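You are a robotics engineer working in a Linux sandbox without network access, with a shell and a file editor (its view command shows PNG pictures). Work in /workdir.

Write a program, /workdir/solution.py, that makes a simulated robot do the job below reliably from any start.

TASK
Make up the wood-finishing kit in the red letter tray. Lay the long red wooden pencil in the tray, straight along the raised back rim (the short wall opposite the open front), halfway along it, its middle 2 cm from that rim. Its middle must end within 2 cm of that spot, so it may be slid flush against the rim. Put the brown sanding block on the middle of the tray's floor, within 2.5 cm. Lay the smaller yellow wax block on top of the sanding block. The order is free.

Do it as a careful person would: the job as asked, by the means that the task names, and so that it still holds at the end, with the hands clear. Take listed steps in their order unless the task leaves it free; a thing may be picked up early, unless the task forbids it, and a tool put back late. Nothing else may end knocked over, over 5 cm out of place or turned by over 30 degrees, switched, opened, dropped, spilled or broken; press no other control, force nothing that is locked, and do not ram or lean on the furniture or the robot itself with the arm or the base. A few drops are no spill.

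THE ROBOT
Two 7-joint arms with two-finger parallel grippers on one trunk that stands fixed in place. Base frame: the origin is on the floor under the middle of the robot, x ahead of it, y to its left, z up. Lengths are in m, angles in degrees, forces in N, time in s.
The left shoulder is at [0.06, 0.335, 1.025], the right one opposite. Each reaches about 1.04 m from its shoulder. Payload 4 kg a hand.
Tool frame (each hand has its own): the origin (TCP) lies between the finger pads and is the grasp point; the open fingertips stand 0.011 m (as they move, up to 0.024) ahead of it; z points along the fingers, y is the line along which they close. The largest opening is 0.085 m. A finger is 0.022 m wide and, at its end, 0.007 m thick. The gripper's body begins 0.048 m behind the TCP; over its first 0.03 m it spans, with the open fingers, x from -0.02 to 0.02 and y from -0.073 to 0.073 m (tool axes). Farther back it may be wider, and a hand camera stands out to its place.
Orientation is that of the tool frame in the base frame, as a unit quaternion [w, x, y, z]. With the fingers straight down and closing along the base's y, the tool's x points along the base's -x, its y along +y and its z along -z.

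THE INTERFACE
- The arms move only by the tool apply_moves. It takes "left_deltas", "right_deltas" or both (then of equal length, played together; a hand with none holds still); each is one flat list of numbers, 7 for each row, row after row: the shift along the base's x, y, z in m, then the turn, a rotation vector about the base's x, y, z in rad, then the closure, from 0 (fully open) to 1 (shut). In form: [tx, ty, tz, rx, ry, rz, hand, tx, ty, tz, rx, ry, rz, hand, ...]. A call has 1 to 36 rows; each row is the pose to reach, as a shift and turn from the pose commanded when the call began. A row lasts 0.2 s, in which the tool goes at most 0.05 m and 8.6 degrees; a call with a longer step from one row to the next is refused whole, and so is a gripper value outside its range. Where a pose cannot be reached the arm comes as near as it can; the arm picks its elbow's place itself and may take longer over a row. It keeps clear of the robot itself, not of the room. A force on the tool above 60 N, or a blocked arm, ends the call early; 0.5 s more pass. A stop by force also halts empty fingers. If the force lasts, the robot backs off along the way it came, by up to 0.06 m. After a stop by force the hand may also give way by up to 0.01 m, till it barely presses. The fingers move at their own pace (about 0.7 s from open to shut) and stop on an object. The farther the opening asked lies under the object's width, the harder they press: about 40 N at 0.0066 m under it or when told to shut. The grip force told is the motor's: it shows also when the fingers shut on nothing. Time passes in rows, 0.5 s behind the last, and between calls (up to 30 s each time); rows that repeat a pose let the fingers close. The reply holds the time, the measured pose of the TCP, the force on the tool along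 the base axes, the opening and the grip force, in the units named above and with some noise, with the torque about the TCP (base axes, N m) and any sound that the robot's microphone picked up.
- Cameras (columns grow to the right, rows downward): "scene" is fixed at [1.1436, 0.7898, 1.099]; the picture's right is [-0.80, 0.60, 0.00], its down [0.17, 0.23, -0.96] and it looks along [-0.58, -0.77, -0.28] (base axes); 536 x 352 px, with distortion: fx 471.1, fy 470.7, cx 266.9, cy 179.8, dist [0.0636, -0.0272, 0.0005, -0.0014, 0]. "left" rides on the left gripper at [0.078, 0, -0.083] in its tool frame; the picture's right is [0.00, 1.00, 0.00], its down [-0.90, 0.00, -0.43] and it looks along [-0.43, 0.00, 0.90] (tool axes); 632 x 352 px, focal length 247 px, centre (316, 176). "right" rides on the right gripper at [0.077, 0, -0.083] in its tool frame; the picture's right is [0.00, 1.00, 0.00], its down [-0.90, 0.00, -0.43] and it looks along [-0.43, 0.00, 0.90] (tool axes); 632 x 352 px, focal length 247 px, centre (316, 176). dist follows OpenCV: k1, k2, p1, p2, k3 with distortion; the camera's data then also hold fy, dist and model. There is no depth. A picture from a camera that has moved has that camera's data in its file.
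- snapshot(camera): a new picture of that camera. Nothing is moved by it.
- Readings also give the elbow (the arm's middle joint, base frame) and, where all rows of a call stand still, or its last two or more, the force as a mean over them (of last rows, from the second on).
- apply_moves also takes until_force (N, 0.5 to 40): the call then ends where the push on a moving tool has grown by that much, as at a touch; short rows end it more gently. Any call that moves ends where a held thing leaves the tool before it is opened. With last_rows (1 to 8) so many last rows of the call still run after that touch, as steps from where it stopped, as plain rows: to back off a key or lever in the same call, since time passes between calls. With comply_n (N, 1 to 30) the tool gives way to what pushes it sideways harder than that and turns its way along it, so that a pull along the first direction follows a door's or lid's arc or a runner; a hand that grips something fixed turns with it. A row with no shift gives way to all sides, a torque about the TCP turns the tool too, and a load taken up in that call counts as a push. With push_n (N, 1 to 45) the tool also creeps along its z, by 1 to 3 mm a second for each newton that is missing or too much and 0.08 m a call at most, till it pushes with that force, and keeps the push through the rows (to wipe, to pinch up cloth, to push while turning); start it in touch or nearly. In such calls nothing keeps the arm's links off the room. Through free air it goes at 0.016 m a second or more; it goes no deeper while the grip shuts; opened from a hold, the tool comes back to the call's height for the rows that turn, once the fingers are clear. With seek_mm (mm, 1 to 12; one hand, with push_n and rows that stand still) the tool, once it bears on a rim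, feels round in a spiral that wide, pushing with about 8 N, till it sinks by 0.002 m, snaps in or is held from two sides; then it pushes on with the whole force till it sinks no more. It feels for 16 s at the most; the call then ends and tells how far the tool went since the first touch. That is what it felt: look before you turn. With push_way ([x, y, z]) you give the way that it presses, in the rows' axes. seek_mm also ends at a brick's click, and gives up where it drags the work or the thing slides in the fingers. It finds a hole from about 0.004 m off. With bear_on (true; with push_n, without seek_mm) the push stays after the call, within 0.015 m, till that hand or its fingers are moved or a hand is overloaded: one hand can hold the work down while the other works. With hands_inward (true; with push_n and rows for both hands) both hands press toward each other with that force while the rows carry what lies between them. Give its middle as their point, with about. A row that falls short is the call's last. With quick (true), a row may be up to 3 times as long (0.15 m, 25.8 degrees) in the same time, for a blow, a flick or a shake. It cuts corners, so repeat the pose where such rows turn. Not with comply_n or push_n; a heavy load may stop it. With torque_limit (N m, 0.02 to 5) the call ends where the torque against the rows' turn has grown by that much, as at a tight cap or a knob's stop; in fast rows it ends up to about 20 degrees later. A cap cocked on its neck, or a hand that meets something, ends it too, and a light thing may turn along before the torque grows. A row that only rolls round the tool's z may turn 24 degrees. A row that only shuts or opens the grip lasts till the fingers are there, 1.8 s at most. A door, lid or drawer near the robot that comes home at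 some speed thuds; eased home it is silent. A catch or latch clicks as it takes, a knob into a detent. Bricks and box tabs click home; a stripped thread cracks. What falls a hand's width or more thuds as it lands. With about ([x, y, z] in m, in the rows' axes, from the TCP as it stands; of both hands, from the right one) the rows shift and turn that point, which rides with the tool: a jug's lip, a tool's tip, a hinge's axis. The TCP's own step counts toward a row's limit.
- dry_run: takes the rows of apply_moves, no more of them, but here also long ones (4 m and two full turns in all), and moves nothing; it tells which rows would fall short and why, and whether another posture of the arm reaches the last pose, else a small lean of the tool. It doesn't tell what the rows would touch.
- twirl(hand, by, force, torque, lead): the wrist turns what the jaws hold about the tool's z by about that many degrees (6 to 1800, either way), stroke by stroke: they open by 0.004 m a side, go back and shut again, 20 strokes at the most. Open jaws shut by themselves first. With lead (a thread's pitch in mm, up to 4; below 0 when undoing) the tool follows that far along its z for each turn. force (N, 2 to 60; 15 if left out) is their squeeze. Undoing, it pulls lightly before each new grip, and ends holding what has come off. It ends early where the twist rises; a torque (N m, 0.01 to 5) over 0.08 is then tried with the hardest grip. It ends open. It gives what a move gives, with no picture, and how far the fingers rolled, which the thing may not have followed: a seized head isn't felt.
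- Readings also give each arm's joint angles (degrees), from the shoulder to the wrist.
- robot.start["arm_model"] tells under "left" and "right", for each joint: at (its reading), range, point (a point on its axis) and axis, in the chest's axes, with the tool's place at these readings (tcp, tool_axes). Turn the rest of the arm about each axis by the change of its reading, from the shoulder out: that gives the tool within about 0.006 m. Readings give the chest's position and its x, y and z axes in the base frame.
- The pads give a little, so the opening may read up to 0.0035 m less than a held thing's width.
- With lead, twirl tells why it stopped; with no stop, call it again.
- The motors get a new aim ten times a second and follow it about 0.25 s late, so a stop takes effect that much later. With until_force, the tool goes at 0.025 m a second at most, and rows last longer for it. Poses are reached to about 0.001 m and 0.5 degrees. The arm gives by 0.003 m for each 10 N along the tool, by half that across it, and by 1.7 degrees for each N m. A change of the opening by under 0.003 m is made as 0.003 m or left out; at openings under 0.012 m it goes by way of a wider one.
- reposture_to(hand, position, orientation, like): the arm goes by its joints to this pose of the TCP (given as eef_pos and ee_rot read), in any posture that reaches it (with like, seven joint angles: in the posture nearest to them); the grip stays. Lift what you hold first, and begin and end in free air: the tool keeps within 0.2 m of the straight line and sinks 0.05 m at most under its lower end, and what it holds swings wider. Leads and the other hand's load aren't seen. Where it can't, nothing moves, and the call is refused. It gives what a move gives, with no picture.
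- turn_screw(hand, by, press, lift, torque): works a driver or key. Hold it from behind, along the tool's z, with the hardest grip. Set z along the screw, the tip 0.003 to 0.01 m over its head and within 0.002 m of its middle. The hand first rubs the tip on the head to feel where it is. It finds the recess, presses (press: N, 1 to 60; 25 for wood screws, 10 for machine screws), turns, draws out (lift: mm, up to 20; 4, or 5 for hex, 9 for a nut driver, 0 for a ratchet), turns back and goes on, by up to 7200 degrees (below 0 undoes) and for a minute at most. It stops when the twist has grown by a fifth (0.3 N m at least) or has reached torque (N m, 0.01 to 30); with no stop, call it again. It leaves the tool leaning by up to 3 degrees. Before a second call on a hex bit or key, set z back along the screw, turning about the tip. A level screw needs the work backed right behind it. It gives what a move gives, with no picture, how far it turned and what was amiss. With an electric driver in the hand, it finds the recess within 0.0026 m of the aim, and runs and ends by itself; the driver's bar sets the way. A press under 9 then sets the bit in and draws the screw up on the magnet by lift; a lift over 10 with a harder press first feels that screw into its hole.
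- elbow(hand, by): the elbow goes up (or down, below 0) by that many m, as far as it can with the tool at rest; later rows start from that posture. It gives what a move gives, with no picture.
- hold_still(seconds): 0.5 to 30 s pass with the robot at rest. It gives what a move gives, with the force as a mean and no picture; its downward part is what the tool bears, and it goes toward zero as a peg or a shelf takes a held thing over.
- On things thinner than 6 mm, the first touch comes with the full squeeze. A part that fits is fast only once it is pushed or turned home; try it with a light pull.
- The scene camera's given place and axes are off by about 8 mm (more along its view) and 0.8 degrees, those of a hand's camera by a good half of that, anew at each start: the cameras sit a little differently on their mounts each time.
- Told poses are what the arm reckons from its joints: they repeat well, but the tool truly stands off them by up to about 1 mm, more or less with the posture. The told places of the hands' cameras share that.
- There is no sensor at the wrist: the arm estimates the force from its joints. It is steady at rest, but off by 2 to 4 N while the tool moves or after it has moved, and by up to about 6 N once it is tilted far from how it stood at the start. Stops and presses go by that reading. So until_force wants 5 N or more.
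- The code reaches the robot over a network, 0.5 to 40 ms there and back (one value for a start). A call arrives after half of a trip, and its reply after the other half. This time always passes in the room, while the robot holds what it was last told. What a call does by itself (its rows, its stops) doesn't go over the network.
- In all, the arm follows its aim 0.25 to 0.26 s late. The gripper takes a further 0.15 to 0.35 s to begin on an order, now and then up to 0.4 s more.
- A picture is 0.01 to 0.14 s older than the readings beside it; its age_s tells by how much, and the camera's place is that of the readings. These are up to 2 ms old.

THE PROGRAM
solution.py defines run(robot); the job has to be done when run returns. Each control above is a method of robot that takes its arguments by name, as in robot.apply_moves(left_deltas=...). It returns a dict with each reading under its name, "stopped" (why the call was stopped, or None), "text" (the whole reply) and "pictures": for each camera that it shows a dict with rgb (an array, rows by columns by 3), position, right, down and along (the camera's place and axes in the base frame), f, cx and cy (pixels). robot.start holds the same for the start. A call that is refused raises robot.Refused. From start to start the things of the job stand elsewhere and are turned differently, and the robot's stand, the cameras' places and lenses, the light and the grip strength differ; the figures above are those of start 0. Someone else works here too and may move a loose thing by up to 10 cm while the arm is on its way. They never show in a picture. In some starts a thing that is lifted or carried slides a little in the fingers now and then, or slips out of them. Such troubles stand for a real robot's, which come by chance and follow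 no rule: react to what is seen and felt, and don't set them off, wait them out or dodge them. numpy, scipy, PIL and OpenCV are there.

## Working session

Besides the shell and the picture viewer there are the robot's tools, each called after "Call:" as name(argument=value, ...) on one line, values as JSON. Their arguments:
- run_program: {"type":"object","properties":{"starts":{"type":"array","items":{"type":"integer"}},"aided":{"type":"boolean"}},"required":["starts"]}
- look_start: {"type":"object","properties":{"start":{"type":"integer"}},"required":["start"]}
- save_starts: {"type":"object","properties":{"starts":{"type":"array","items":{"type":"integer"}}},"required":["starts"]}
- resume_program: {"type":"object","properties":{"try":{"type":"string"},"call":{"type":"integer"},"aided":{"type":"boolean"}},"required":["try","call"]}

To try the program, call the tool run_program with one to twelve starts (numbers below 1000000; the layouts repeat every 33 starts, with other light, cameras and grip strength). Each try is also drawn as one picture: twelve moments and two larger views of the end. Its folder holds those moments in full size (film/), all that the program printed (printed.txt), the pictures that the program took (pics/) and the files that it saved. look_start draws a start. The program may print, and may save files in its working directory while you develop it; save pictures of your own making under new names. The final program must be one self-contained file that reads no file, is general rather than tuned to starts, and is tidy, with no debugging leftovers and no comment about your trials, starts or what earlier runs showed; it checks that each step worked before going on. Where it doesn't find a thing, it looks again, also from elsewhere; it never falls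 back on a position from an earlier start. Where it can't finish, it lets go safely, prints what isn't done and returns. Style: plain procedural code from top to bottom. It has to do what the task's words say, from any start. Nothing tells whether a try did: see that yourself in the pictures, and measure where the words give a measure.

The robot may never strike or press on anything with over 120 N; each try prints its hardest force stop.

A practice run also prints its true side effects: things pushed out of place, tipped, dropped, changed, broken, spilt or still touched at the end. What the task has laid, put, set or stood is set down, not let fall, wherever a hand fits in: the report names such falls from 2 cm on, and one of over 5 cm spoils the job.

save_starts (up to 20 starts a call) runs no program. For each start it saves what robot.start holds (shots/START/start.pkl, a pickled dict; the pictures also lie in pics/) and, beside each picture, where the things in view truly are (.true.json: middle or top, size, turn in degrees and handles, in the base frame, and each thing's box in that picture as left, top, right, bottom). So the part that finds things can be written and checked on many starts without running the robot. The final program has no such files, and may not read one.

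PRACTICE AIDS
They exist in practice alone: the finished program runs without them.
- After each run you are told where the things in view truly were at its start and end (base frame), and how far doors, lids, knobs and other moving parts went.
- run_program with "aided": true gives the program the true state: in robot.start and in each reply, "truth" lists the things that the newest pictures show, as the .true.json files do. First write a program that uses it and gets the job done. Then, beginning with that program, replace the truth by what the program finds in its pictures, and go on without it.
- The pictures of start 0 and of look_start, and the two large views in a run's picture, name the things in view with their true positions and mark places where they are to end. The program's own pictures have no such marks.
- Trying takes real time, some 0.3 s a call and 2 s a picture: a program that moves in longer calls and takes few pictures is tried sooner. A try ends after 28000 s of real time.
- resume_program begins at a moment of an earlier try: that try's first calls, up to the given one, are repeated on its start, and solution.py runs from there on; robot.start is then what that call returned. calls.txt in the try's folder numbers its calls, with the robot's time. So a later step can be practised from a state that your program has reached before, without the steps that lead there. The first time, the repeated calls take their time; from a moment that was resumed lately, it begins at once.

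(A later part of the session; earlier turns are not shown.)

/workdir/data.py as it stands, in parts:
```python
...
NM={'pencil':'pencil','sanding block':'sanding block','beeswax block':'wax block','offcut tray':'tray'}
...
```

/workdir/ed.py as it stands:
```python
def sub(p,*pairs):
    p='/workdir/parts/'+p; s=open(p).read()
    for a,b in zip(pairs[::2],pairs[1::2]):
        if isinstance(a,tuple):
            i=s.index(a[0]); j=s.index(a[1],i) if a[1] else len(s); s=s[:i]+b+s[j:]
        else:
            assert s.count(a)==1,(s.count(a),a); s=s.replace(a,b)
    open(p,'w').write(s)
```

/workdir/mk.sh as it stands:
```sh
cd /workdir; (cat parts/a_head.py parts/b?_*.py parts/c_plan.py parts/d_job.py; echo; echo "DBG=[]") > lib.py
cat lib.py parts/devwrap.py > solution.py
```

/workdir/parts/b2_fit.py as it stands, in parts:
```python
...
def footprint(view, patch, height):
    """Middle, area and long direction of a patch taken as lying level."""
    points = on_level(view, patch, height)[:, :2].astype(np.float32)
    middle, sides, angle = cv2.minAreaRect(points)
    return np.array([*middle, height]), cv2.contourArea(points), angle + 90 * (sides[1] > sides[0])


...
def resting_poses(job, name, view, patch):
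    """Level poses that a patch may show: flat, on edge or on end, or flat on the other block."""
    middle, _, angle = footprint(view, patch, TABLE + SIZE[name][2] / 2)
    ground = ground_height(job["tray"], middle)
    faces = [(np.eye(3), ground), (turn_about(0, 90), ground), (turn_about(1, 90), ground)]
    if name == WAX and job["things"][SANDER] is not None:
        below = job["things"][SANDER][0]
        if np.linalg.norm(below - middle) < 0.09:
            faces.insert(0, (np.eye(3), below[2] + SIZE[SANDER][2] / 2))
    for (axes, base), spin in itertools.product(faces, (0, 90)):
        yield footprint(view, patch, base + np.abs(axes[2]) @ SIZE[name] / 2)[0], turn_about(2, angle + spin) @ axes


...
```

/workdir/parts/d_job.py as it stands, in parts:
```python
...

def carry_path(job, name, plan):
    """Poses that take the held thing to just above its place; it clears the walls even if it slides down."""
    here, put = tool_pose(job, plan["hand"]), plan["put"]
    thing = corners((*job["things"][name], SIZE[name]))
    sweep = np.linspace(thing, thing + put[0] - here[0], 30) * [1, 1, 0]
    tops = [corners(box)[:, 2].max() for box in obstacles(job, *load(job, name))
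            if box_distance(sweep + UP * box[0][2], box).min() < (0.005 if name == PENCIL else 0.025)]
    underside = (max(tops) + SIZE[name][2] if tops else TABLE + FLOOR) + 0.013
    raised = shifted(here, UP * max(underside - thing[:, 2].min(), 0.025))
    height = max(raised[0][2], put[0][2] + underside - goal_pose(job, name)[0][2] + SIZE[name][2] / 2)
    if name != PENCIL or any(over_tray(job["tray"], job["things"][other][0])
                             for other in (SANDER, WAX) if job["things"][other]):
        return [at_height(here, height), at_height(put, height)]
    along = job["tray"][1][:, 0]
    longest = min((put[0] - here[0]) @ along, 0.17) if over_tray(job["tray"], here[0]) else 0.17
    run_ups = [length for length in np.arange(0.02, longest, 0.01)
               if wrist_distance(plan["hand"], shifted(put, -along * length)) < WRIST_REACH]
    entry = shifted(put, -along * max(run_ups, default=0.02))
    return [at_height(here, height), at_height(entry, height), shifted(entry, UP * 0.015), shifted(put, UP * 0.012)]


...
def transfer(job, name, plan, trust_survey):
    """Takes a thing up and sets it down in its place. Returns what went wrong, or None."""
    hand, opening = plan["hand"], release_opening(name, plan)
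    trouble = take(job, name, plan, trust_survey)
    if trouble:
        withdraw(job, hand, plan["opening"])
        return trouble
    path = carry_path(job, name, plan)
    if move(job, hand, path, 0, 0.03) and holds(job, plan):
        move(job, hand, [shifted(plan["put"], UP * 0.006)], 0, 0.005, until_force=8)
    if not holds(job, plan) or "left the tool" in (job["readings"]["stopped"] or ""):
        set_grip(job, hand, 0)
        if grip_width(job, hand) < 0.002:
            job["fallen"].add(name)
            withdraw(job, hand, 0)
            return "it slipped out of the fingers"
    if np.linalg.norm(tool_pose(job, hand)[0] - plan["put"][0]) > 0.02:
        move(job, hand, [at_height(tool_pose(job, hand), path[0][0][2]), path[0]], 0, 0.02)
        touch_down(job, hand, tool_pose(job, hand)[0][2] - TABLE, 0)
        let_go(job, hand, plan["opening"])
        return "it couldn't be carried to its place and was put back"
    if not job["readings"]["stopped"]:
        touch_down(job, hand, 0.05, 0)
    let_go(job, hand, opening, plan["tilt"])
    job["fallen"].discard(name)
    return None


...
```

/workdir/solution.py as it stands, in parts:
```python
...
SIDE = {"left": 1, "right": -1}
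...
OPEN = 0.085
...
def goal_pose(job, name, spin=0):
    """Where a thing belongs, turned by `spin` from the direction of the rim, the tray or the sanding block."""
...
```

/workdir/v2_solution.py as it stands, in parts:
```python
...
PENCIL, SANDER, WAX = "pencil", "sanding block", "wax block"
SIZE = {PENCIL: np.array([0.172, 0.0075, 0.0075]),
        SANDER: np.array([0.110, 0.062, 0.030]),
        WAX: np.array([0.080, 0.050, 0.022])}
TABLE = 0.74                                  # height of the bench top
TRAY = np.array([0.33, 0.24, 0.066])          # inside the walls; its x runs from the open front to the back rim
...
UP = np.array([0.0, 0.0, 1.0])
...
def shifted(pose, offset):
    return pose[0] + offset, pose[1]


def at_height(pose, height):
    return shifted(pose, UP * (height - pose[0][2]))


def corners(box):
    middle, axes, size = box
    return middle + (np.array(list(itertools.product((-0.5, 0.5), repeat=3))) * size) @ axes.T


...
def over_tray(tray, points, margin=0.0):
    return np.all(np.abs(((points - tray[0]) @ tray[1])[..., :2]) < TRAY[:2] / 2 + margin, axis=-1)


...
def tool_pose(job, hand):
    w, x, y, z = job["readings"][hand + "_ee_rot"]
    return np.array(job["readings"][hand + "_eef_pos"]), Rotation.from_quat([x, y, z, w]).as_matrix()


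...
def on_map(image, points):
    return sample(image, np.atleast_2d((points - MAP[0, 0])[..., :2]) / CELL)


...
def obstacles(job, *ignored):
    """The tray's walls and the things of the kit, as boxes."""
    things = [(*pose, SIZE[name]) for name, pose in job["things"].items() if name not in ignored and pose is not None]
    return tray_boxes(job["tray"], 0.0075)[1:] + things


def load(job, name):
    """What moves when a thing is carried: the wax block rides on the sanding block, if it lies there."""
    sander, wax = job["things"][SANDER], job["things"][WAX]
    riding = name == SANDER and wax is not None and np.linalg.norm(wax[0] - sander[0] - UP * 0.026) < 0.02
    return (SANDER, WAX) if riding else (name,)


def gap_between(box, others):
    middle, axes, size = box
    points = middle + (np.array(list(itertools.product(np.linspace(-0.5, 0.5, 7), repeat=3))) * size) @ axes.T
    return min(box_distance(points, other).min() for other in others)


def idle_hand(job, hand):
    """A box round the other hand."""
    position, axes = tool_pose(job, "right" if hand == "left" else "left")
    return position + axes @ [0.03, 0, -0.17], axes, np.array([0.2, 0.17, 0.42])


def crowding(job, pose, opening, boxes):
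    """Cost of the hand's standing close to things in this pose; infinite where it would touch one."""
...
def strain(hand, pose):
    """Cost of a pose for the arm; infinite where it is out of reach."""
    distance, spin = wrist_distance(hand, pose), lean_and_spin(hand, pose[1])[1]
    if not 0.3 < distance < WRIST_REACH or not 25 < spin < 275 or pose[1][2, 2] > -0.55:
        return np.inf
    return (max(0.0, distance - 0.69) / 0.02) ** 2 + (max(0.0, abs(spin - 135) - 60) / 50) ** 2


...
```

View /workdir/runs/029_start314/film.png

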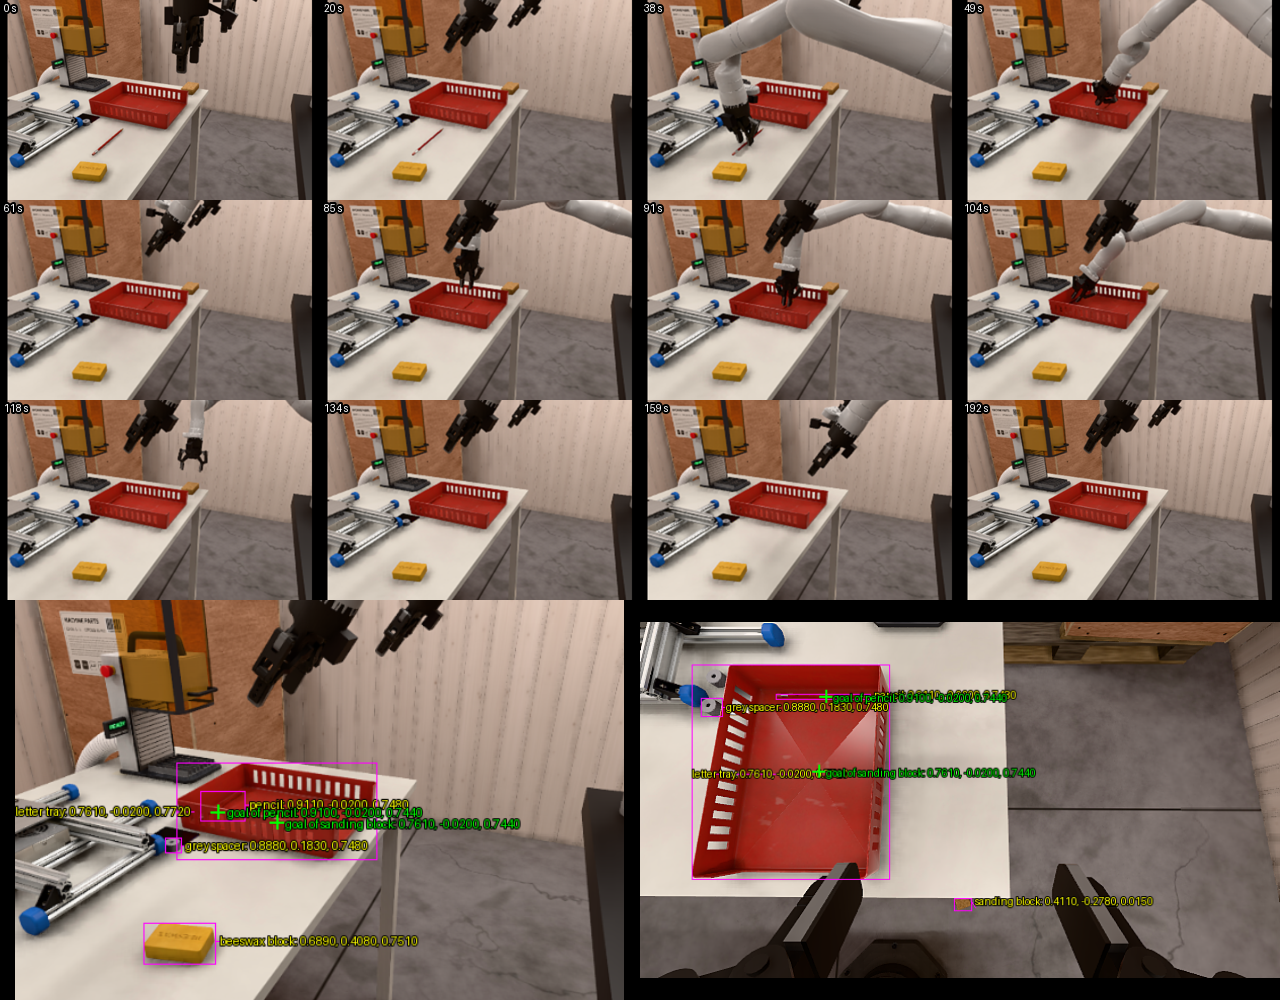

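View /workdir/runs/029_start315/film.png

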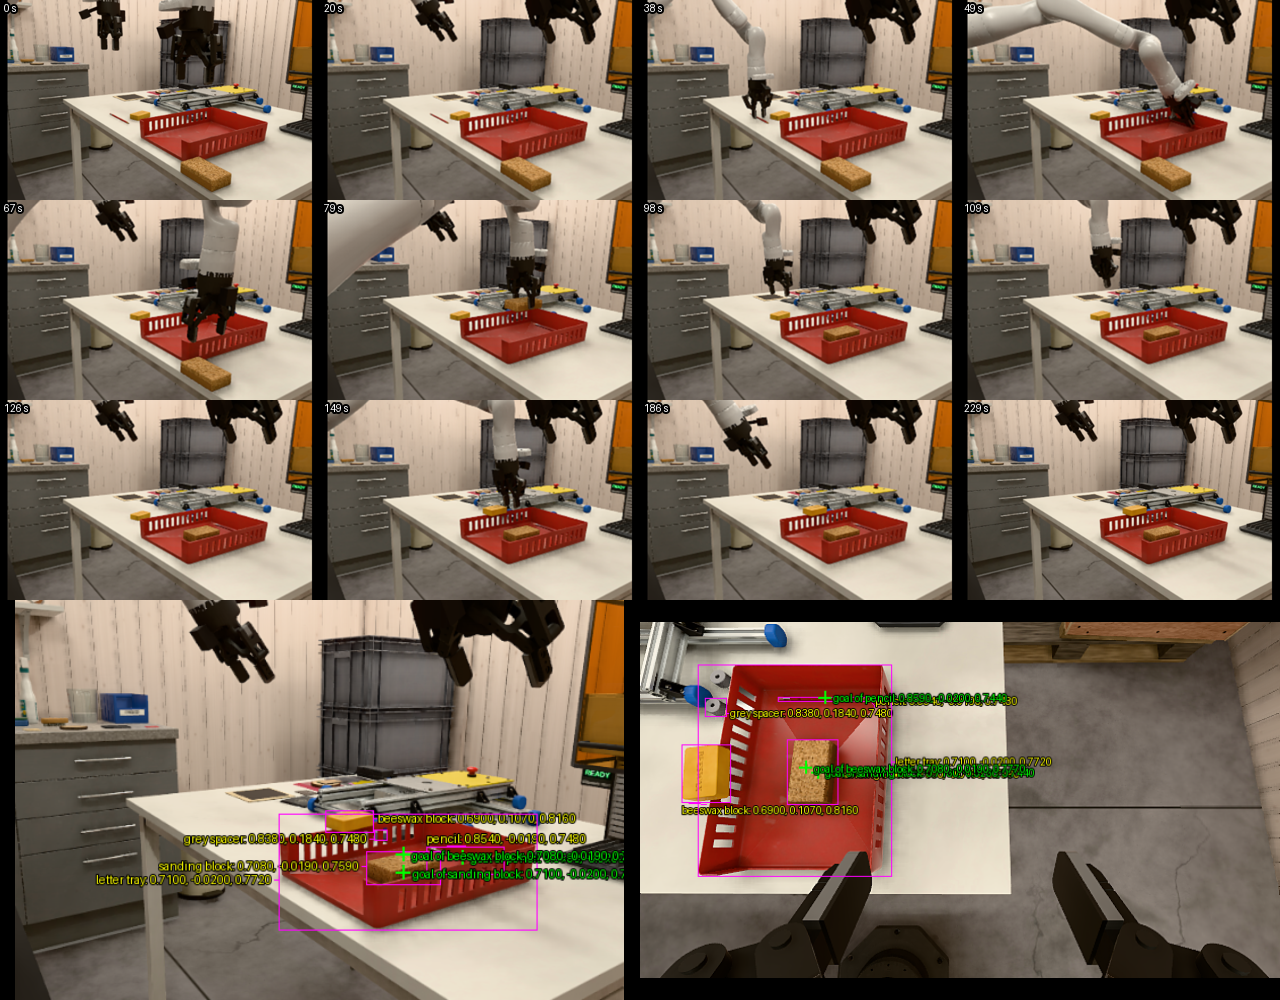

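View /workdir/runs/030_start323/film.png

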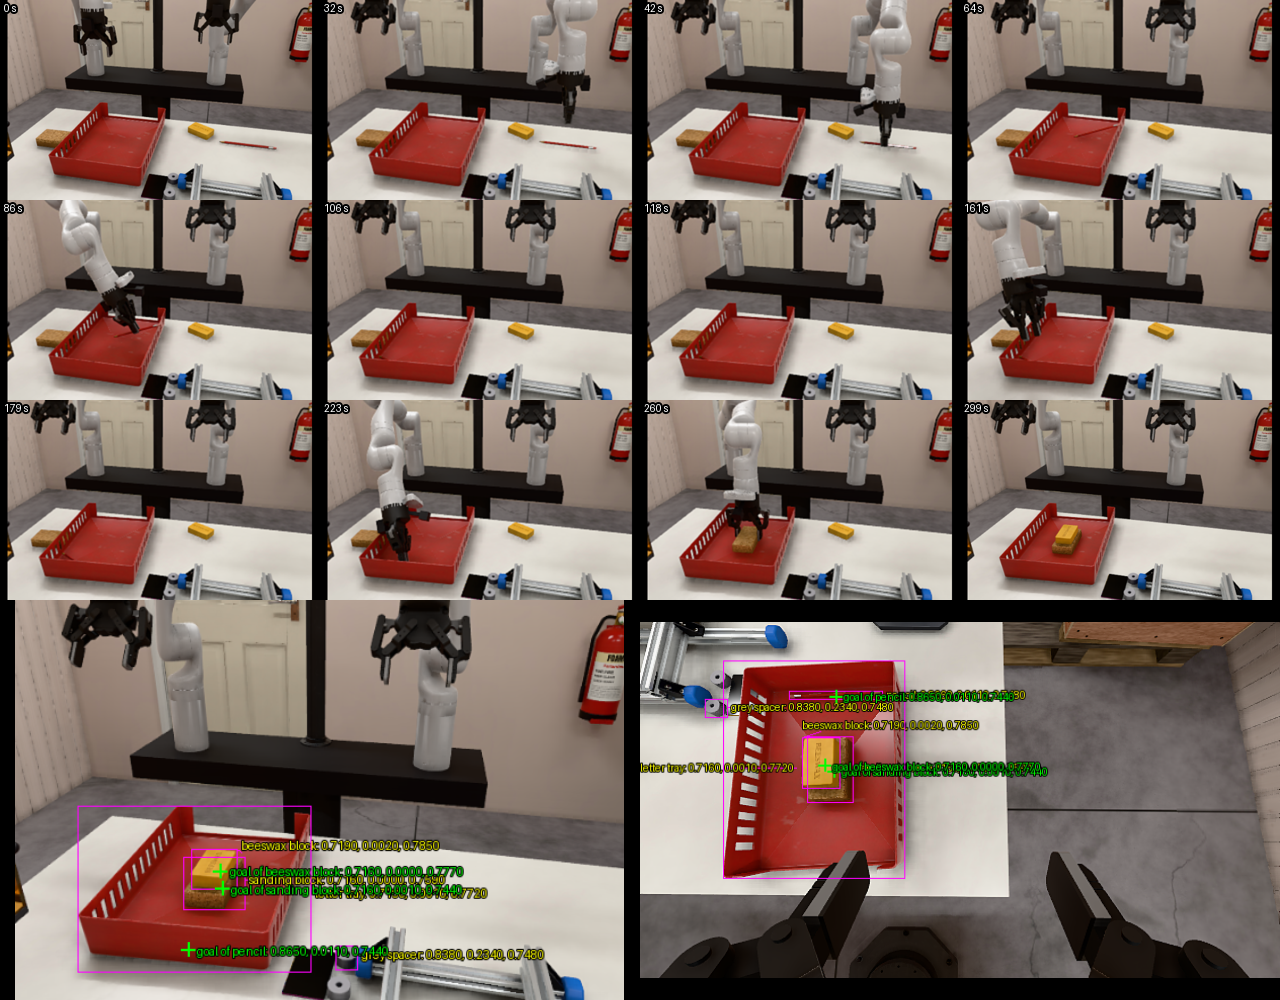

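```bash
cd /workdir && cp solution.py v3_solution.py; for r in 029_start314 030_start323; do echo $r; awk '{printf "%s:%s%s ", $1,$2,substr($4,1,1)}' runs/$r/calls.txt; echo; done
```

```text
029_start314
1:10.6r 2:19.8r 3:19.8s 4:20.5s 5:23.4s 6:23.4s 7:33.5a 8:36.8a 9:36.8s 10:38.5a 11:40.0a 12:41.4a 13:42.1a 14:43.6a 15:47.7a 16:48.8a 17:50.7a 18:54.6a 19:54.6s 20:54.6s 21:60.7a 22:60.7s 23:62.8a 24:65.0a 25:65.0s 26:67.1a 27:84.7a 28:87.8a 29:87.8s 30:89.6a 31:91.1a 32:92.8a 33:93.5a 34:95.2a 35:98.9a 36:100.6a 37:103.3a 38:104.4a 39:106.5a 40:110.2a 41:110.2s 42:110.2s 43:118.0a 44:120.5a 45:120.5s 46:123.3a 47:124.8a 48:128.0a 49:129.1a 50:130.5a 51:133.8a 52:133.8s 53:133.8s 54:139.1a 55:139.1s 56:141.3a 57:143.4a 58:143.4s 59:145.5a 60:158.9a 61:158.9s 62:160.6a 63:162.4a 64:162.4s 65:164.1a 66:185.7a 67:185.7s 68:187.9a 69:190.0a 70:190.0s 71:192.1a 
030_start323
1:11.1r 2:19.3r 3:19.3s 4:20.1s 5:22.4s 6:22.5s 7:31.6a 8:34.9a 9:35.0s 10:36.7a 11:38.2a 12:39.8a 13:40.5a 14:42.2a 15:46.0a 16:47.1a 17:48.4a 18:51.8a 19:51.8s 20:51.8s 21:57.8a 22:57.8s 23:59.9a 24:62.2a 25:62.2s 26:64.4a 27:79.5a 28:81.7a 29:81.7s 30:83.6a 31:85.5a 32:89.8a 33:90.9a 34:93.1a 35:94.2a 36:96.3a 37:100.1a 38:100.1s 39:100.1s 40:105.7s 41:105.7s 42:111.3a 43:111.3s 44:113.4a 45:115.6a 46:115.6s 47:117.7a 48:130.7s 49:130.8s 50:137.5a 51:137.5s 52:139.7a 53:141.9a 54:141.9s 55:144.1a 56:160.7a 57:163.8a 58:163.8s 59:165.5a 60:167.1a 61:168.9a 62:169.7a 63:171.2a 64:172.8a 65:173.9a 66:175.2a 67:179.0a 68:179.0s 69:179.0s 70:185.4a 71:185.4s 72:187.6a 73:189.8a 74:189.8s 75:192.0a 76:209.2a 77:212.3a 78:212.3s 79:214.0a 80:215.6a 81:217.2a 82:217.9a 83:219.6a 84:223.4a 85:224.4a 86:227.0a 87:228.1a 88:230.2a 89:234.5a 90:234.6s 91:234.6s 92:243.9a 93:246.6a 94:246.6s 95:249.6a 96:251.3a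 97:255.3a 98:259.8a 99:261.6a 100:262.7a 101:264.6a 102:267.5a 103:267.5s 104:267.6s 105:277.5a 106:280.5a 107:280.5s 108:282.9a 109:284.6a 110:289.5a 111:292.9a 112:294.1a 113:295.4a 114:298.5a 115:298.6s 116:298.6s 
```

```bash
cd /workdir && cat > probe.py <<'EOF'
def run(robot):
    r = robot.start
    for h in ("right",):
        print(r["stopped"], r[h + "_eef_pos"], r[h + "_ee_rot"], r[h + "_grip_width"], r[h + "_wrist_force"])
    robot.snapshot(camera="scene")
    r = robot.snapshot(camera="right")
    for t in r.get("truth", []):
        if t["name"] in ("sanding block", "pencil"):
            print("  ", t["name"], t.get("centre"), t.get("yaw"), t.get("tilt"))
EOF
cp probe.py solution.py
```

```text
(no output)
```

Call:
resume_program(try="runs/030_start323", call=31, aided=true)

```text
start 323: the program ran to its end; ended at 86 s after 2 calls; force stops 0; side effects: pencil is still touched; picture: runs/031_start323/film.png
truly, at the start (base frame, m): pencil middle [0.623, 0.442, 0.744], turned -90.0 degrees; offcut tray top [0.71, 0.03, 0.744], turned -90.0 degrees; sanding block middle [0.733, -0.166, 0.755], turned -90.0 degrees; beeswax block middle [0.579, 0.289, 0.751], turned 61.0 degrees; letter tray middle [0.71, 0.03, 0.772], turned -90.0 degrees
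truly, at the end (base frame, m): pencil middle [0.673, 0.085, 0.779], turned -91.0 degrees; offcut tray top [0.71, 0.03, 0.744], turned -90.0 degrees; sanding block middle [0.733, -0.166, 0.755], turned -90.0 degrees; beeswax block middle [0.579, 0.289, 0.751], turned 61.0 degrees; letter tray middle [0.71, 0.03, 0.772], turned -90.0 degrees; grey spacer middle [0.838, 0.234, 0.748], turned -90.0 degrees; metal card middle [0.868, 0.19, 0.74], turned -90.0 degrees; metal card middle [0.869, 0.191, 0.743], turned -90.0 degrees; metal card middle [0.869, 0.191, 0.741], turned -91.0 degrees; metal card middle [0.869, 0.191, 0.742], turned -90.0 degrees; grey spacer middle [0.897, 0.234, 0.748], turned -90.0 degrees
None [0.6728, 0.0751, 0.7964] [-0.174, 0.693, 0.678, 0.173] 0.0067 [0.3, -0.9, -0.4]
   pencil [0.673, 0.085, 0.779] -91.0 131
   sanding block [0.733, -0.166, 0.755] -90.0 0
```

Call:
resume_program(try="runs/030_start323", call=32, aided=true)

```text
start 323: the program ran to its end; ended at 90 s after 2 calls; force stops 0; side effects: pencil is still touched; picture: runs/032_start323/film.png
truly, at the start (base frame, m): pencil middle [0.623, 0.442, 0.744], turned -90.0 degrees; offcut tray top [0.71, 0.03, 0.744], turned -90.0 degrees; sanding block middle [0.733, -0.166, 0.755], turned -90.0 degrees; beeswax block middle [0.579, 0.289, 0.751], turned 61.0 degrees; letter tray middle [0.71, 0.03, 0.772], turned -90.0 degrees
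truly, at the end (base frame, m): pencil middle [0.855, 0.03, 0.769], turned -90.0 degrees; offcut tray top [0.71, 0.03, 0.744], turned -90.0 degrees; sanding block middle [0.733, -0.166, 0.755], turned -90.0 degrees; beeswax block middle [0.579, 0.289, 0.751], turned 61.0 degrees; letter tray middle [0.71, 0.03, 0.772], turned -90.0 degrees; metal card middle [0.868, 0.19, 0.74], turned -90.0 degrees; metal card middle [0.869, 0.191, 0.742], turned -90.0 degrees; metal card middle [0.869, 0.191, 0.743], turned -90.0 degrees; grey spacer middle [0.838, 0.234, 0.748], turned -90.0 degrees; grey spacer middle [0.897, 0.234, 0.748], turned -90.0 degrees; slatted aluminium tray middle [1.099, -0.128, 0.76], turned -91.0 degrees; laser engraver middle [1.135, -0.093, 0.92], turned -90.0 degrees; amber laser shield middle [1.072, -0.125, 1.06], slid to 0.165 (shut 0.0, open 0.165); aluminium arm stand middle [1.096, 0.38, 0.78], turned -90.0 degrees
truly, parts that move: amber laser shield slides from 0 (shut) to 165 (open) mm: 165 at the start, 165 to 165 on the way, 165 at the end
None [0.8445, 0.0283, 0.7839] [0.186, 0.665, 0.682, 0.24] 0.0064 [1.9, -1.2, -0.5]
   pencil [0.855, 0.03, 0.769] -90.0 174
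   sanding block [0.733, -0.166, 0.755] -90.0 0
```

Call:
resume_program(try="runs/029_start314", call=47, aided=true)

```text
start 314: the program ran to its end; ended at 125 s after 2 calls; force stops 0; side effects: sanding block is still touched; picture: runs/033_start314/film.png
truly, at the start (base frame, m): pencil middle [0.738, 0.25, 0.744], turned -90.0 degrees; offcut tray top [0.76, -0.02, 0.744], turned -90.0 degrees; sanding block middle [0.634, -0.314, 0.755], turned -90.0 degrees; beeswax block middle [0.689, 0.408, 0.751], turned 14.0 degrees
truly, at the end (base frame, m): pencil middle [0.911, -0.02, 0.748], turned -91.0 degrees; offcut tray top [0.761, -0.02, 0.744], turned -90.0 degrees; sanding block middle [0.633, -0.314, 0.755], turned -90.0 degrees; beeswax block middle [0.689, 0.408, 0.751], turned 14.0 degrees; letter tray middle [0.761, -0.02, 0.772], turned -90.0 degrees; grey spacer middle [0.888, 0.183, 0.748], turned -90.0 degrees
truly, parts that move: amber laser shield slides from 0 (shut) to 165 (open) mm: 165 at the start, 165 to 165 on the way, 165 at the end; laser stop button slides from 0 (shut) to 5 (open) mm: 0 at the start, 0 to 0 on the way, 0 at the end
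None [0.6327, -0.3171, 0.7655] [-0.111, 0.696, 0.701, 0.111] 0.062 [1.1, 1.3, 2.8]
   pencil [0.911, -0.02, 0.748] -91.0 0
   sanding block [0.633, -0.314, 0.755] -90.0 0
```

Call:
resume_program(try="runs/029_start314", call=48, aided=true)

```text
start 314: the program ran to its end; ended at 129 s after 2 calls; force stops 0; side effects: sanding block is still touched; picture: runs/034_start314/film.png
truly, at the start (base frame, m): pencil middle [0.738, 0.25, 0.744], turned -90.0 degrees; offcut tray top [0.76, -0.02, 0.744], turned -90.0 degrees; sanding block middle [0.634, -0.314, 0.755], turned -90.0 degrees; beeswax block middle [0.689, 0.408, 0.751], turned 14.0 degrees
truly, at the end (base frame, m): pencil middle [0.911, -0.02, 0.748], turned -91.0 degrees; offcut tray top [0.761, -0.02, 0.744], turned -90.0 degrees; sanding block middle [0.761, -0.021, 0.858], turned 180.0 degrees; beeswax block middle [0.689, 0.408, 0.751], turned 14.0 degrees; letter tray middle [0.761, -0.02, 0.772], turned -90.0 degrees; metal card middle [0.919, 0.141, 0.743], turned -90.0 degrees; grey spacer middle [0.888, 0.183, 0.748], turned -90.0 degrees; grey spacer middle [0.947, 0.183, 0.748], turned -90.0 degrees; amber laser shield middle [1.122, -0.175, 1.06], slid to 0.165 (shut 0.0, open 0.165); slatted aluminium tray middle [1.149, -0.178, 0.76], turned -91.0 degrees
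truly, parts that move: amber laser shield slides from 0 (shut) to 165 (open) mm: 165 at the start, 165 to 165 on the way, 165 at the end
None [0.7572, -0.0206, 0.8733] [0.001, 0.988, -0.001, 0.156] 0.062 [0.5, 0.6, 0.6]
   pencil [0.911, -0.02, 0.748] -91.0 0
   sanding block [0.761, -0.021, 0.858] 180.0 0
```

Call:
resume_program(try="runs/030_start323", call=34, aided=true)

```text
start 323: the program ran to its end; ended at 94 s after 2 calls; force stops 0; side effects: pencil is still touched; offcut tray is still touched; picture: runs/035_start323/film.png
truly, at the start (base frame, m): pencil middle [0.623, 0.442, 0.744], turned -90.0 degrees; offcut tray top [0.71, 0.03, 0.744], turned -90.0 degrees; sanding block middle [0.733, -0.166, 0.755], turned -90.0 degrees; beeswax block middle [0.579, 0.289, 0.751], turned 61.0 degrees; letter tray middle [0.71, 0.03, 0.772], turned -90.0 degrees
truly, at the end (base frame, m): pencil middle [0.855, 0.03, 0.753], turned -90.0 degrees; offcut tray top [0.711, 0.03, 0.744], turned -90.0 degrees; sanding block middle [0.733, -0.166, 0.755], turned -90.0 degrees; beeswax block middle [0.579, 0.289, 0.751], turned 61.0 degrees; letter tray middle [0.711, 0.03, 0.772], turned -90.0 degrees; metal card middle [0.868, 0.19, 0.74], turned -90.0 degrees; metal card middle [0.869, 0.191, 0.742], turned -90.0 degrees; metal card middle [0.869, 0.191, 0.743], turned -90.0 degrees; grey spacer middle [0.838, 0.234, 0.748], turned -90.0 degrees; grey spacer middle [0.897, 0.234, 0.748], turned -90.0 degrees; slatted aluminium tray middle [1.099, -0.128, 0.76], turned -91.0 degrees; laser engraver middle [1.135, -0.093, 0.92], turned -90.0 degrees; amber laser shield middle [1.072, -0.125, 1.06], slid to 0.165 (shut 0.0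, open 0.165); aluminium arm stand middle [1.096, 0.38, 0.78], turned -90.0 degrees
truly, parts that move: amber laser shield slides from 0 (shut) to 165 (open) mm: 165 at the start, 165 to 165 on the way, 165 at the end
stopped in row 11 (right hand): the force on the tool changed by as much as was asked; the commanded pose now lies on the row's line, as far along as the tool got [0.8443, 0.0289, 0.7684] [0.187, 0.665, 0.682, 0.241] 0.0067 [1.8, -1.9, 0.3]
   pencil [0.855, 0.03, 0.753] -90.0 174
   sanding block [0.733, -0.166, 0.755] -90.0 0
```

Call:
resume_program(try="runs/029_start314", call=49, aided=true)

```text
start 314: the program ran to its end; ended at 132 s after 2 calls; force stops 0; side effects: sanding block is still touched; picture: runs/036_start314/film.png
truly, at the start (base frame, m): pencil middle [0.738, 0.25, 0.744], turned -90.0 degrees; offcut tray top [0.76, -0.02, 0.744], turned -90.0 degrees; sanding block middle [0.634, -0.314, 0.755], turned -90.0 degrees; beeswax block middle [0.689, 0.408, 0.751], turned 14.0 degrees
truly, at the end (base frame, m): pencil middle [0.911, -0.02, 0.748], turned -91.0 degrees; offcut tray top [0.761, -0.02, 0.744], turned -90.0 degrees; sanding block middle [0.761, -0.02, 0.853], turned 180.0 degrees; beeswax block middle [0.689, 0.408, 0.751], turned 14.0 degrees; letter tray middle [0.761, -0.02, 0.772], turned -90.0 degrees; metal card middle [0.919, 0.141, 0.743], turned -90.0 degrees; grey spacer middle [0.888, 0.183, 0.748], turned -90.0 degrees; grey spacer middle [0.947, 0.183, 0.748], turned -90.0 degrees; amber laser shield middle [1.122, -0.175, 1.06], slid to 0.165 (shut 0.0, open 0.165); slatted aluminium tray middle [1.149, -0.178, 0.76], turned -91.0 degrees
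truly, parts that move: amber laser shield slides from 0 (shut) to 165 (open) mm: 165 at the start, 165 to 165 on the way, 165 at the end
None [0.7569, -0.0203, 0.8742] [0.0, 0.987, -0.001, 0.159] 0.062 [0.4, 0.3, 1.6]
   pencil [0.911, -0.02, 0.748] -91.0 0
   sanding block [0.761, -0.02, 0.853] 180.0 2
```

```bash
cd /workdir && cp v3_solution.py solution.py; ls runs/030_start323/pics/*.png | xargs -n1 basename | tr '\n' ' '; echo;  ls runs/029_start314/pics/*.png | xargs -n1 basename | tr '\n' ' '
```

```text
000_left.png 000_right.png 000_scene.png 005_left.png 006_right.png 007_left.png 008_right.png 012_left.png 025_left.png 026_right.png 029_left.png 032_right.png 038_right.png 050_left.png 051_right.png 052_left.png 054_right.png 057_left.png 060_right.png 063_left.png 065_right.png 067_left.png 071_right.png 076_right.png 088_left.png 089_right.png 091_left.png 095_right.png 100_right.png 113_left.png 114_right.png 118_right.png 128_left.png 129_right.png 133_left.png 142_left.png 143_right.png 
000_left.png 000_right.png 000_scene.png 005_left.png 006_right.png 007_left.png 008_right.png 012_left.png 026_left.png 027_right.png 030_left.png 033_right.png 039_right.png 055_left.png 056_right.png 060_right.png 069_left.png 070_right.png 072_left.png 076_right.png 080_left.png 083_right.png 087_left.png 090_right.png 
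```

```bash
cd /workdir && python - <<'EOF'
from PIL import Image
d='/workdir/runs/030_start323/pics/'
fs=['026_right','038_right','051_right','076_right']
o=Image.new('RGB',(632*2,352*2))
for k,f in enumerate(fs): o.paste(Image.open(d+f+'.png').convert('RGB'),(632*(k%2),352*(k//2)))
o.save('/workdir/v323.png')
EOF
```

```text
(no output)
```

View /workdir/v323.png

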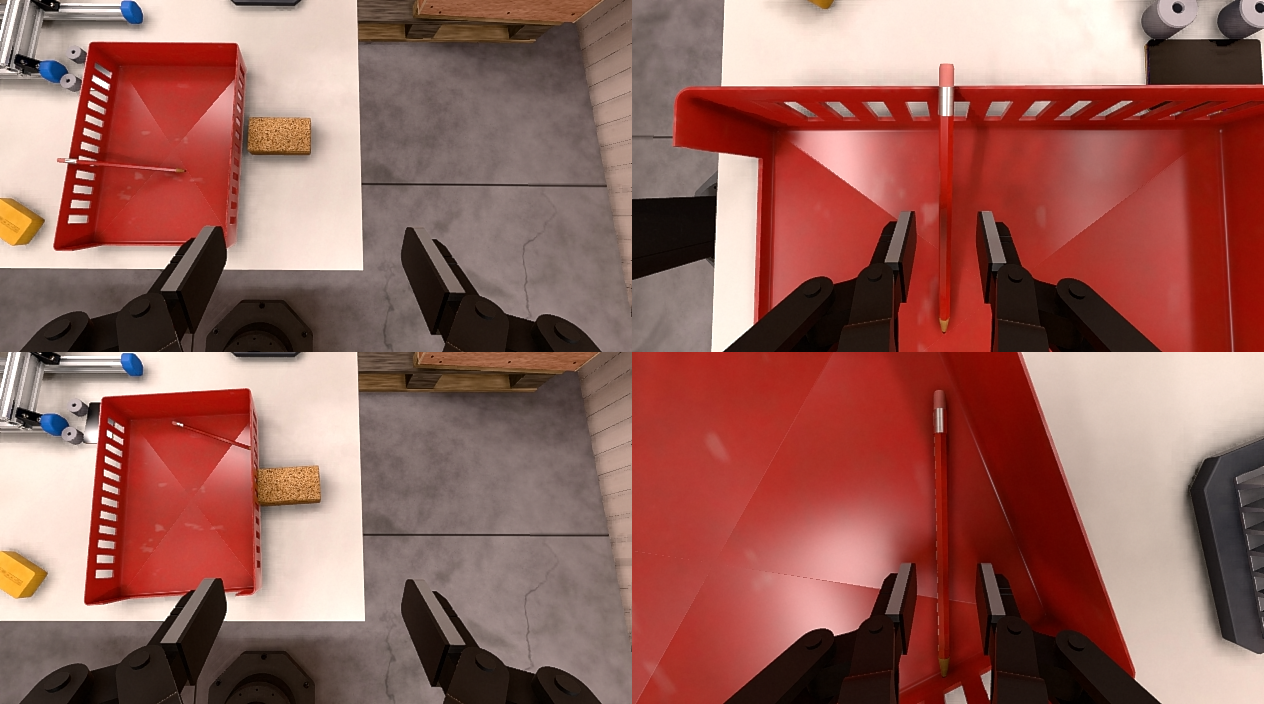

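```bash
cd /workdir && cat > slips.py <<'EOF'
import pickle,glob,numpy as np
from data import NM
for f in sorted(glob.glob('runs/*/log.pkl')):
    try: log=pickle.load(open(f,'rb'))
    except Exception as ex: continue
    last={}
    for i,e in enumerate(log):
        if e.get('call')=='apply_moves' and 'left the tool' in (e.get('stopped') or ''):
            h='left' if 'left_deltas' in e['kw'] else 'right'; r=np.reshape(e['kw'][h+'_deltas'],(-1,7))
            p=np.array(e[h+'_eef_pos']); prev=[x for x in log[:i] if h+'_eef_pos' in x and x[h+'_eef_pos'] is not None][-1]
            w=prev[h+'_grip_width']; nm='pencil' if w<.02 else 'beeswax block' if w<.056 else 'sanding block'
            after=None
            for x in log[i+1:]:
                ts=[t for t in x.get('truth',[]) if t['name']==nm]
                if x['call']=='snapshot' and ts: after=ts[0];break
            if after: print(f[5:-8],nm[:3],e['stopped'][11:17],'/',len(r),'moved',np.round((p-prev[h+'_eef_pos'])*1000).astype(int),'land-hand',np.round((np.array(after['centre'])-p)*1000).astype(int),'t',after.get('tilt'))
EOF
python slips.py
```

```text
005_start1 pen row 14 / 18 moved [ 263 -210   -1] land-hand [ -29   15 -106] t 36
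005_start1 pen row 4  / 4 moved [-1  0 90] land-hand [   8  -20 -113] t 0
005_start1 pen row 3  / 8 moved [ 27 -11   3] land-hand [ -18   -9 -112] t 36
005_start1 san row 10 / 15 moved [ 38 202  -1] land-hand [-10 -65 -34] t 5
005_start2 san row 9  / 18 moved [103 147   1] land-hand [ -21  -79 -100] t 0
005_start2 bee row 4  / 4 moved [ 2  0 91] land-hand [   1   -5 -108] t 0
007_start6 pen row 7  / 15 moved [  54 -100   82] land-hand [ -38   62 -104] t 18
007_start6 san row 14 / 17 moved [148 148  86] land-hand [-39  -9 -91] t 0
008_start34 san row 15 / 15 moved [ 41 242  81] land-hand [ -5 -17 -85] t 0
008_start34 bee row 14 / 15 moved [ -20 -289   80] land-hand [ -5  14 -91] t 180
008_start34 san row 4  / 6 moved [  2 -28  49] land-hand [  4 -34 -59] t 0
008_start34 san row 4  / 6 moved [  3 -30  49] land-hand [  4 -33 -60] t 0
008_start44 pen row 7  / 17 moved [  -3 -105   83] land-hand [  -1   15 -106] t 18
008_start44 san row 9  / 15 moved [  0   0 -37] land-hand [ -1  -2 -56] t 0
008_start44 bee row 7  / 18 moved [  -8 -111   81] land-hand [  7  58 -98] t 0
008_start44 bee row 6  / 16 moved [ -4 -67  81] land-hand [  5  64 -98] t 0
009_start38 san row 1  / 3 moved [ 4  1 15] land-hand [  7 -57 -31] t 0
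009_start41 pen row 8  / 13 moved [  -1 -113   82] land-hand [   3   64 -104] t 36
009_start41 san row 23 / 23 moved [ 51 192  80] land-hand [   0    8 -124] t 0
009_start41 bee row 5  / 14 moved [  7 -20  82] land-hand [ -2  16 -97] t 0
010_start45 san row 5  / 6 moved [-11 -45  81] land-hand [ -26 -113  -81] t 0
010_start47 san row 5  / 5 moved [34 30 78] land-hand [ -5  16 -91] t 180
010_start47 san row 4  / 4 moved [ -2 -27  75] land-hand [  1 -48 -83] t 180
014_start57 pen row 12 / 12 moved [   0 -260   83] land-hand [  14   83 -105] t 180
014_start57 san row 4  / 4 moved [59 46 25] land-hand [-55 -49 -39] t 180
014_start57 bee row 4  / 9 moved [ -1 -23  82] land-hand [  4  22 -97] t 0
015_start58 san row 13 / 15 moved [ 54 228  80] land-hand [-77 -21 -69] t 90
015_start59 san row 10 / 10 moved [-12  98  81] land-hand [-41  29 -86] t 0
015_start60 pen row 7  / 8 moved [  0 -86  82] land-hand [   0   58 -106] t 36
015_start60 pen row 15 / 15 moved [217   0  12] land-hand [-33   3 -34] t 18
015_start60 bee row 5  / 18 moved [  2 -42  82] land-hand [  5  44 -98] t 0
015_start60 bee row 20 / 21 moved [  24 -462   79] land-hand [ 10  25 -92] t 180
015_start65 bee row 5  / 15 moved [  7 -25  81] land-hand [ -8  19 -98] t 0
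016_start77 bee row 12 / 17 moved [ -59 -242   81] land-hand [ 19  54 -98] t 0
016_start77 bee row 4  / 10 moved [ -4 -14  82] land-hand [  6  10 -99] t 0
016_start77 bee row 5  / 10 moved [ -7 -27  81] land-hand [  5  21 -99] t 0
017_start77 pen row 21 / 36 moved [-95  16 -26] land-hand [-12 172 -82] t 69
020_start77 bee row 10 / 17 moved [ -42 -187   82] land-hand [ 17  56 -98] t 0
020_start77 bee row 5  / 12 moved [ -6 -30  80] land-hand [ 10  31 -98] t 0
023_start126 san row 8  / 16 moved [28 90 82] land-hand [-12 -38 -92] t 0
023_start126 san row 10 / 16 moved [ 38 125  81] land-hand [-21 -77 -90] t 0
```

```bash
cd /workdir && python - <<'EOF'
from ed import sub
sub('b2_fit.py',
'''    """Level poses that a patch may show: flat, on edge or on end, or flat on the other block."""''',
'''    """Level poses that a patch may show: flat, on edge or on end, or flat on the other block or on a wall."""''',
'''    for (axes, base), spin in itertools.product(faces, (0, 90)):''',
'''    perch = footprint(view, patch, TABLE + TRAY[2] + SIZE[name][2] / 2)[0]
    if over_tray(job["tray"], perch, 0.03) and not over_tray(job["tray"], perch, -0.03):
        faces.append((np.eye(3), TABLE + TRAY[2]))
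    for (axes, base), spin in itertools.product(faces, (0, 90)):''')
sub('d_job.py',
'''def carry_path(job, name, plan):''',
'''def ramp(job, name, plan):
    """The level shift on the way up: from the bench's edge toward the middle of the tray's side, as far as is free."""
    (position, axes), hand = job["things"][name], plan["hand"]
    if over_tray(job["tray"], position, 0.01):
        return np.zeros(3)
    middle, across, aside = job["tray"][0], job["tray"][1][:, 1], (TRAY[1] + SIZE[name][0]) / 2 + 0.05
    beside_tray = middle + across * np.clip((position - middle) @ across, -aside, aside)
    offsets = np.linspace(np.zeros(3), (beside_tray - position) * [1, 1, 0], 20)
    boxes, gaps, costs = obstacles(job, *load(job, name)) + [idle_hand(job, hand)], [], []
    for offset in offsets:
        thing, pose = (position + offset, axes, SIZE[name]), shifted(tool_pose(job, hand), offset + UP * 0.015)
        gaps.append(min(gap_between(thing, boxes), on_map(job["clear"], corners(thing)).min()))
        costs.append(strain(hand, pose) + crowding(job, pose, plan["opening"], boxes))
    free = np.cumprod((np.array(gaps) > np.clip(gaps[0] - 0.002, 0.008, 0.025)) & (np.array(costs) < costs[0] + 3))
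    return offsets[max(free.sum() - 1, 0)]


def carry_path(job, name, plan):''',
'''    sweep = np.linspace(thing, thing + put[0] - here[0], 30) * [1, 1, 0]''',
'''    offset = ramp(job, name, plan)
    sweep = np.linspace(thing + offset, thing + put[0] - here[0], 30) * [1, 1, 0]''',
'''    if name != PENCIL or any(''',
'''    way_up = [shifted(here, UP * 0.015), at_height(shifted(here, offset), height)]
    if name != PENCIL or any(''',
'''        return [at_height(here, height), at_height(put, height)]''',
'''        return [*way_up, at_height(put, height)]''',
'''    return [at_height(here, height), at_height(entry, height), shifted(entry, UP * 0.015), shifted(put, UP * 0.012)]''',
'''    return [*way_up, at_height(entry, height), shifted(entry, UP * 0.015), shifted(put, UP * 0.012)]''',
'''at_height(tool_pose(job, hand), path[0][0][2]), path[0]], 0, 0.02)''',
'''at_height(tool_pose(job, hand), path[1][0][2]), path[1]], 0, 0.02)''')
EOF
cat parts/devwrap.py; cat mk.sh; grep -n DBG parts/d_job.py | head -20
```

```text
_run = run
DROPS = {}
def run(robot):
    import pickle, types, sys
    global survey, move, plan_transfer, plan_slide
    log=[]; T={}
    NM={'pencil':PENCIL,'sanding block':SANDER,'beeswax block':WAX,'offcut tray':'tray'}
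    def wrap(f,name):
        def g(**kw):
            r=f(**kw)
            e={k:v for k,v in r.items() if k!='pictures'}
            e['call']=name; e['kw']=kw; e['notes']=[]
            e['pictures']={c:{k:(cv2.imencode('.png',v)[1] if k=='rgb' else v) for k,v in p.items()} for c,p in r.get('pictures',{}).items()}
            log.append(e)
            for t in r.get('truth',[]):
                if t['name'] in NM: T[NM[t['name']]]=t
            return r
        return g
    _survey,_move,_pt,_ps=survey,move,plan_transfer,plan_slide
    def survey(job,**kw):
        i0=len(log); DBG.clear(); before=dict(job['things']); _survey(job,**kw)
        log[-1]['notes'].append(('survey',i0,dict(job['things'],tray=job['tray']),list(DBG),before))
    def plan_transfer(job,name):
        p=_pt(job,name); log[-1]['notes'].append(('plan',name,p,DBG[-1][1])); return p
    def plan_slide(job,name,*a):
        p=_ps(job,name,*a); log[-1]['notes'].append(('slide',name,p,a)); return p
    rng=np.random.default_rng()
    def move(job,hand,poses,opening,step=0.04,**kw):
        f=sys._getframe(1)
        if f.f_code.co_name=='transfer' and poses is f.f_locals.get('path'):
            name=f.f_locals['name']
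            if DROPS.get(name):
                kind=DROPS[name].pop(0)
                P=[tool_pose(job,hand)]+list(poses); S=[]
                for k in range(1,len(P)-1):
                    (l0,s0),(l1,s1)=lean_and_spin(hand,P[k][1]),lean_and_spin(hand,P[k+1][1])
                    for u in np.arange(0,1,0.003/max(np.linalg.norm(P[k][0]-P[k+1][0]),0.003)):
                        S.append((k,(P[k][0]+u*(P[k+1][0]-P[k][0]),orientation(hand,l0+u*(l1-l0),s0+u*(s1-s0)))))
                if kind=='wall': S=[x for x in S if abs(abs(x[1][0][1]-job['tray'][0][1])-0.125)<0.055] or S
                if kind=='end': S=S[-35:]
                k,p=S[rng.integers(len(S))]
                _move(job,hand,P[1:k+1]+[p],0,step); _move(job,hand,[tool_pose(job,hand)]*2,min(OPEN,grip_width(job,hand)+0.012))
                job['readings']['stopped']='test: left the tool'; log[-1]['notes'].append(('print','TEST DROP'))
                return False
        return _move(job,hand,poses,opening,step,**kw)
    import builtins
    def pr(*a):
        log[-1]['notes'].append(('print',' '.join(map(str,a))))
        if not a[0].startswith(tuple(SIZE)): builtins.print(*a)
    globals()['print']=pr
    st=dict(robot.start)
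    if len(st.get('pictures',{}))<3:
        j={'robot':robot,'readings':robot.hold_still(seconds=0.5),'middle':np.array([.72,-.02,.74])}
        for h in SIDE: go_to_lookout(j,h); _move(j,h,[(np.array([.48,.2*SIDE[h],1.05]),FINGERS_DOWN)]*2,OPEN)
        st=dict(j['readings'],pictures={h:robot.snapshot(camera=h)['pictures'][h] for h in SIDE})
    w=types.SimpleNamespace(start=st,Refused=robot.Refused,**{n:wrap(getattr(robot,n),n) for n in ('apply_moves','snapshot','hold_still','reposture_to','dry_run','elbow')})
    wrap(lambda:st,'start')()
    try: _run(w)
    finally: pickle.dump(log,open('log.pkl','wb'))
cd /workdir; (cat parts/a_head.py parts/b?_*.py parts/c_plan.py parts/d_job.py; echo; echo "DBG=[]") > lib.py
cat lib.py parts/devwrap.py > solution.py
```

```bash
cd /workdir && python - <<'EOF'
from ed import sub
sub('devwrap.py',
'''                P=[tool_pose(job,hand)]+list(poses); S=[]''',
'''                if kind=='perch':
                    ac=job['tray'][1][:,1]; ac=ac*np.sign(ac[1])*SIDE[hand]; pl=f.f_locals['plan']
                    off=ac*0.1255+job['tray'][1][:,0]*rng.uniform(-.08,.03)+(job['tray'][0]-goal_pose(job,name)[0])*[1,1,0]
                    _move(job,hand,[*poses[:2],shifted(poses[-1],off)],0,step); _move(job,hand,[shifted(tool_pose(job,hand),-UP*.07)],0,0.002,until_force=6)
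                    _move(job,hand,[shifted(tool_pose(job,hand),UP*.001)]*3,OPEN); _move(job,hand,[shifted(tool_pose(job,hand),UP*.06)],OPEN,.01)
                    job['readings']['stopped']='test: left the tool'; log[-1]['notes'].append(('print','TEST PERCH'))
                    return False
                P=[tool_pose(job,hand)]+list(poses); S=[]''')
EOF
sh mk.sh && echo "DROPS.update({SANDER:['perch'],WAX:['perch']})" >> solution.py
```

```text
(no output)
```

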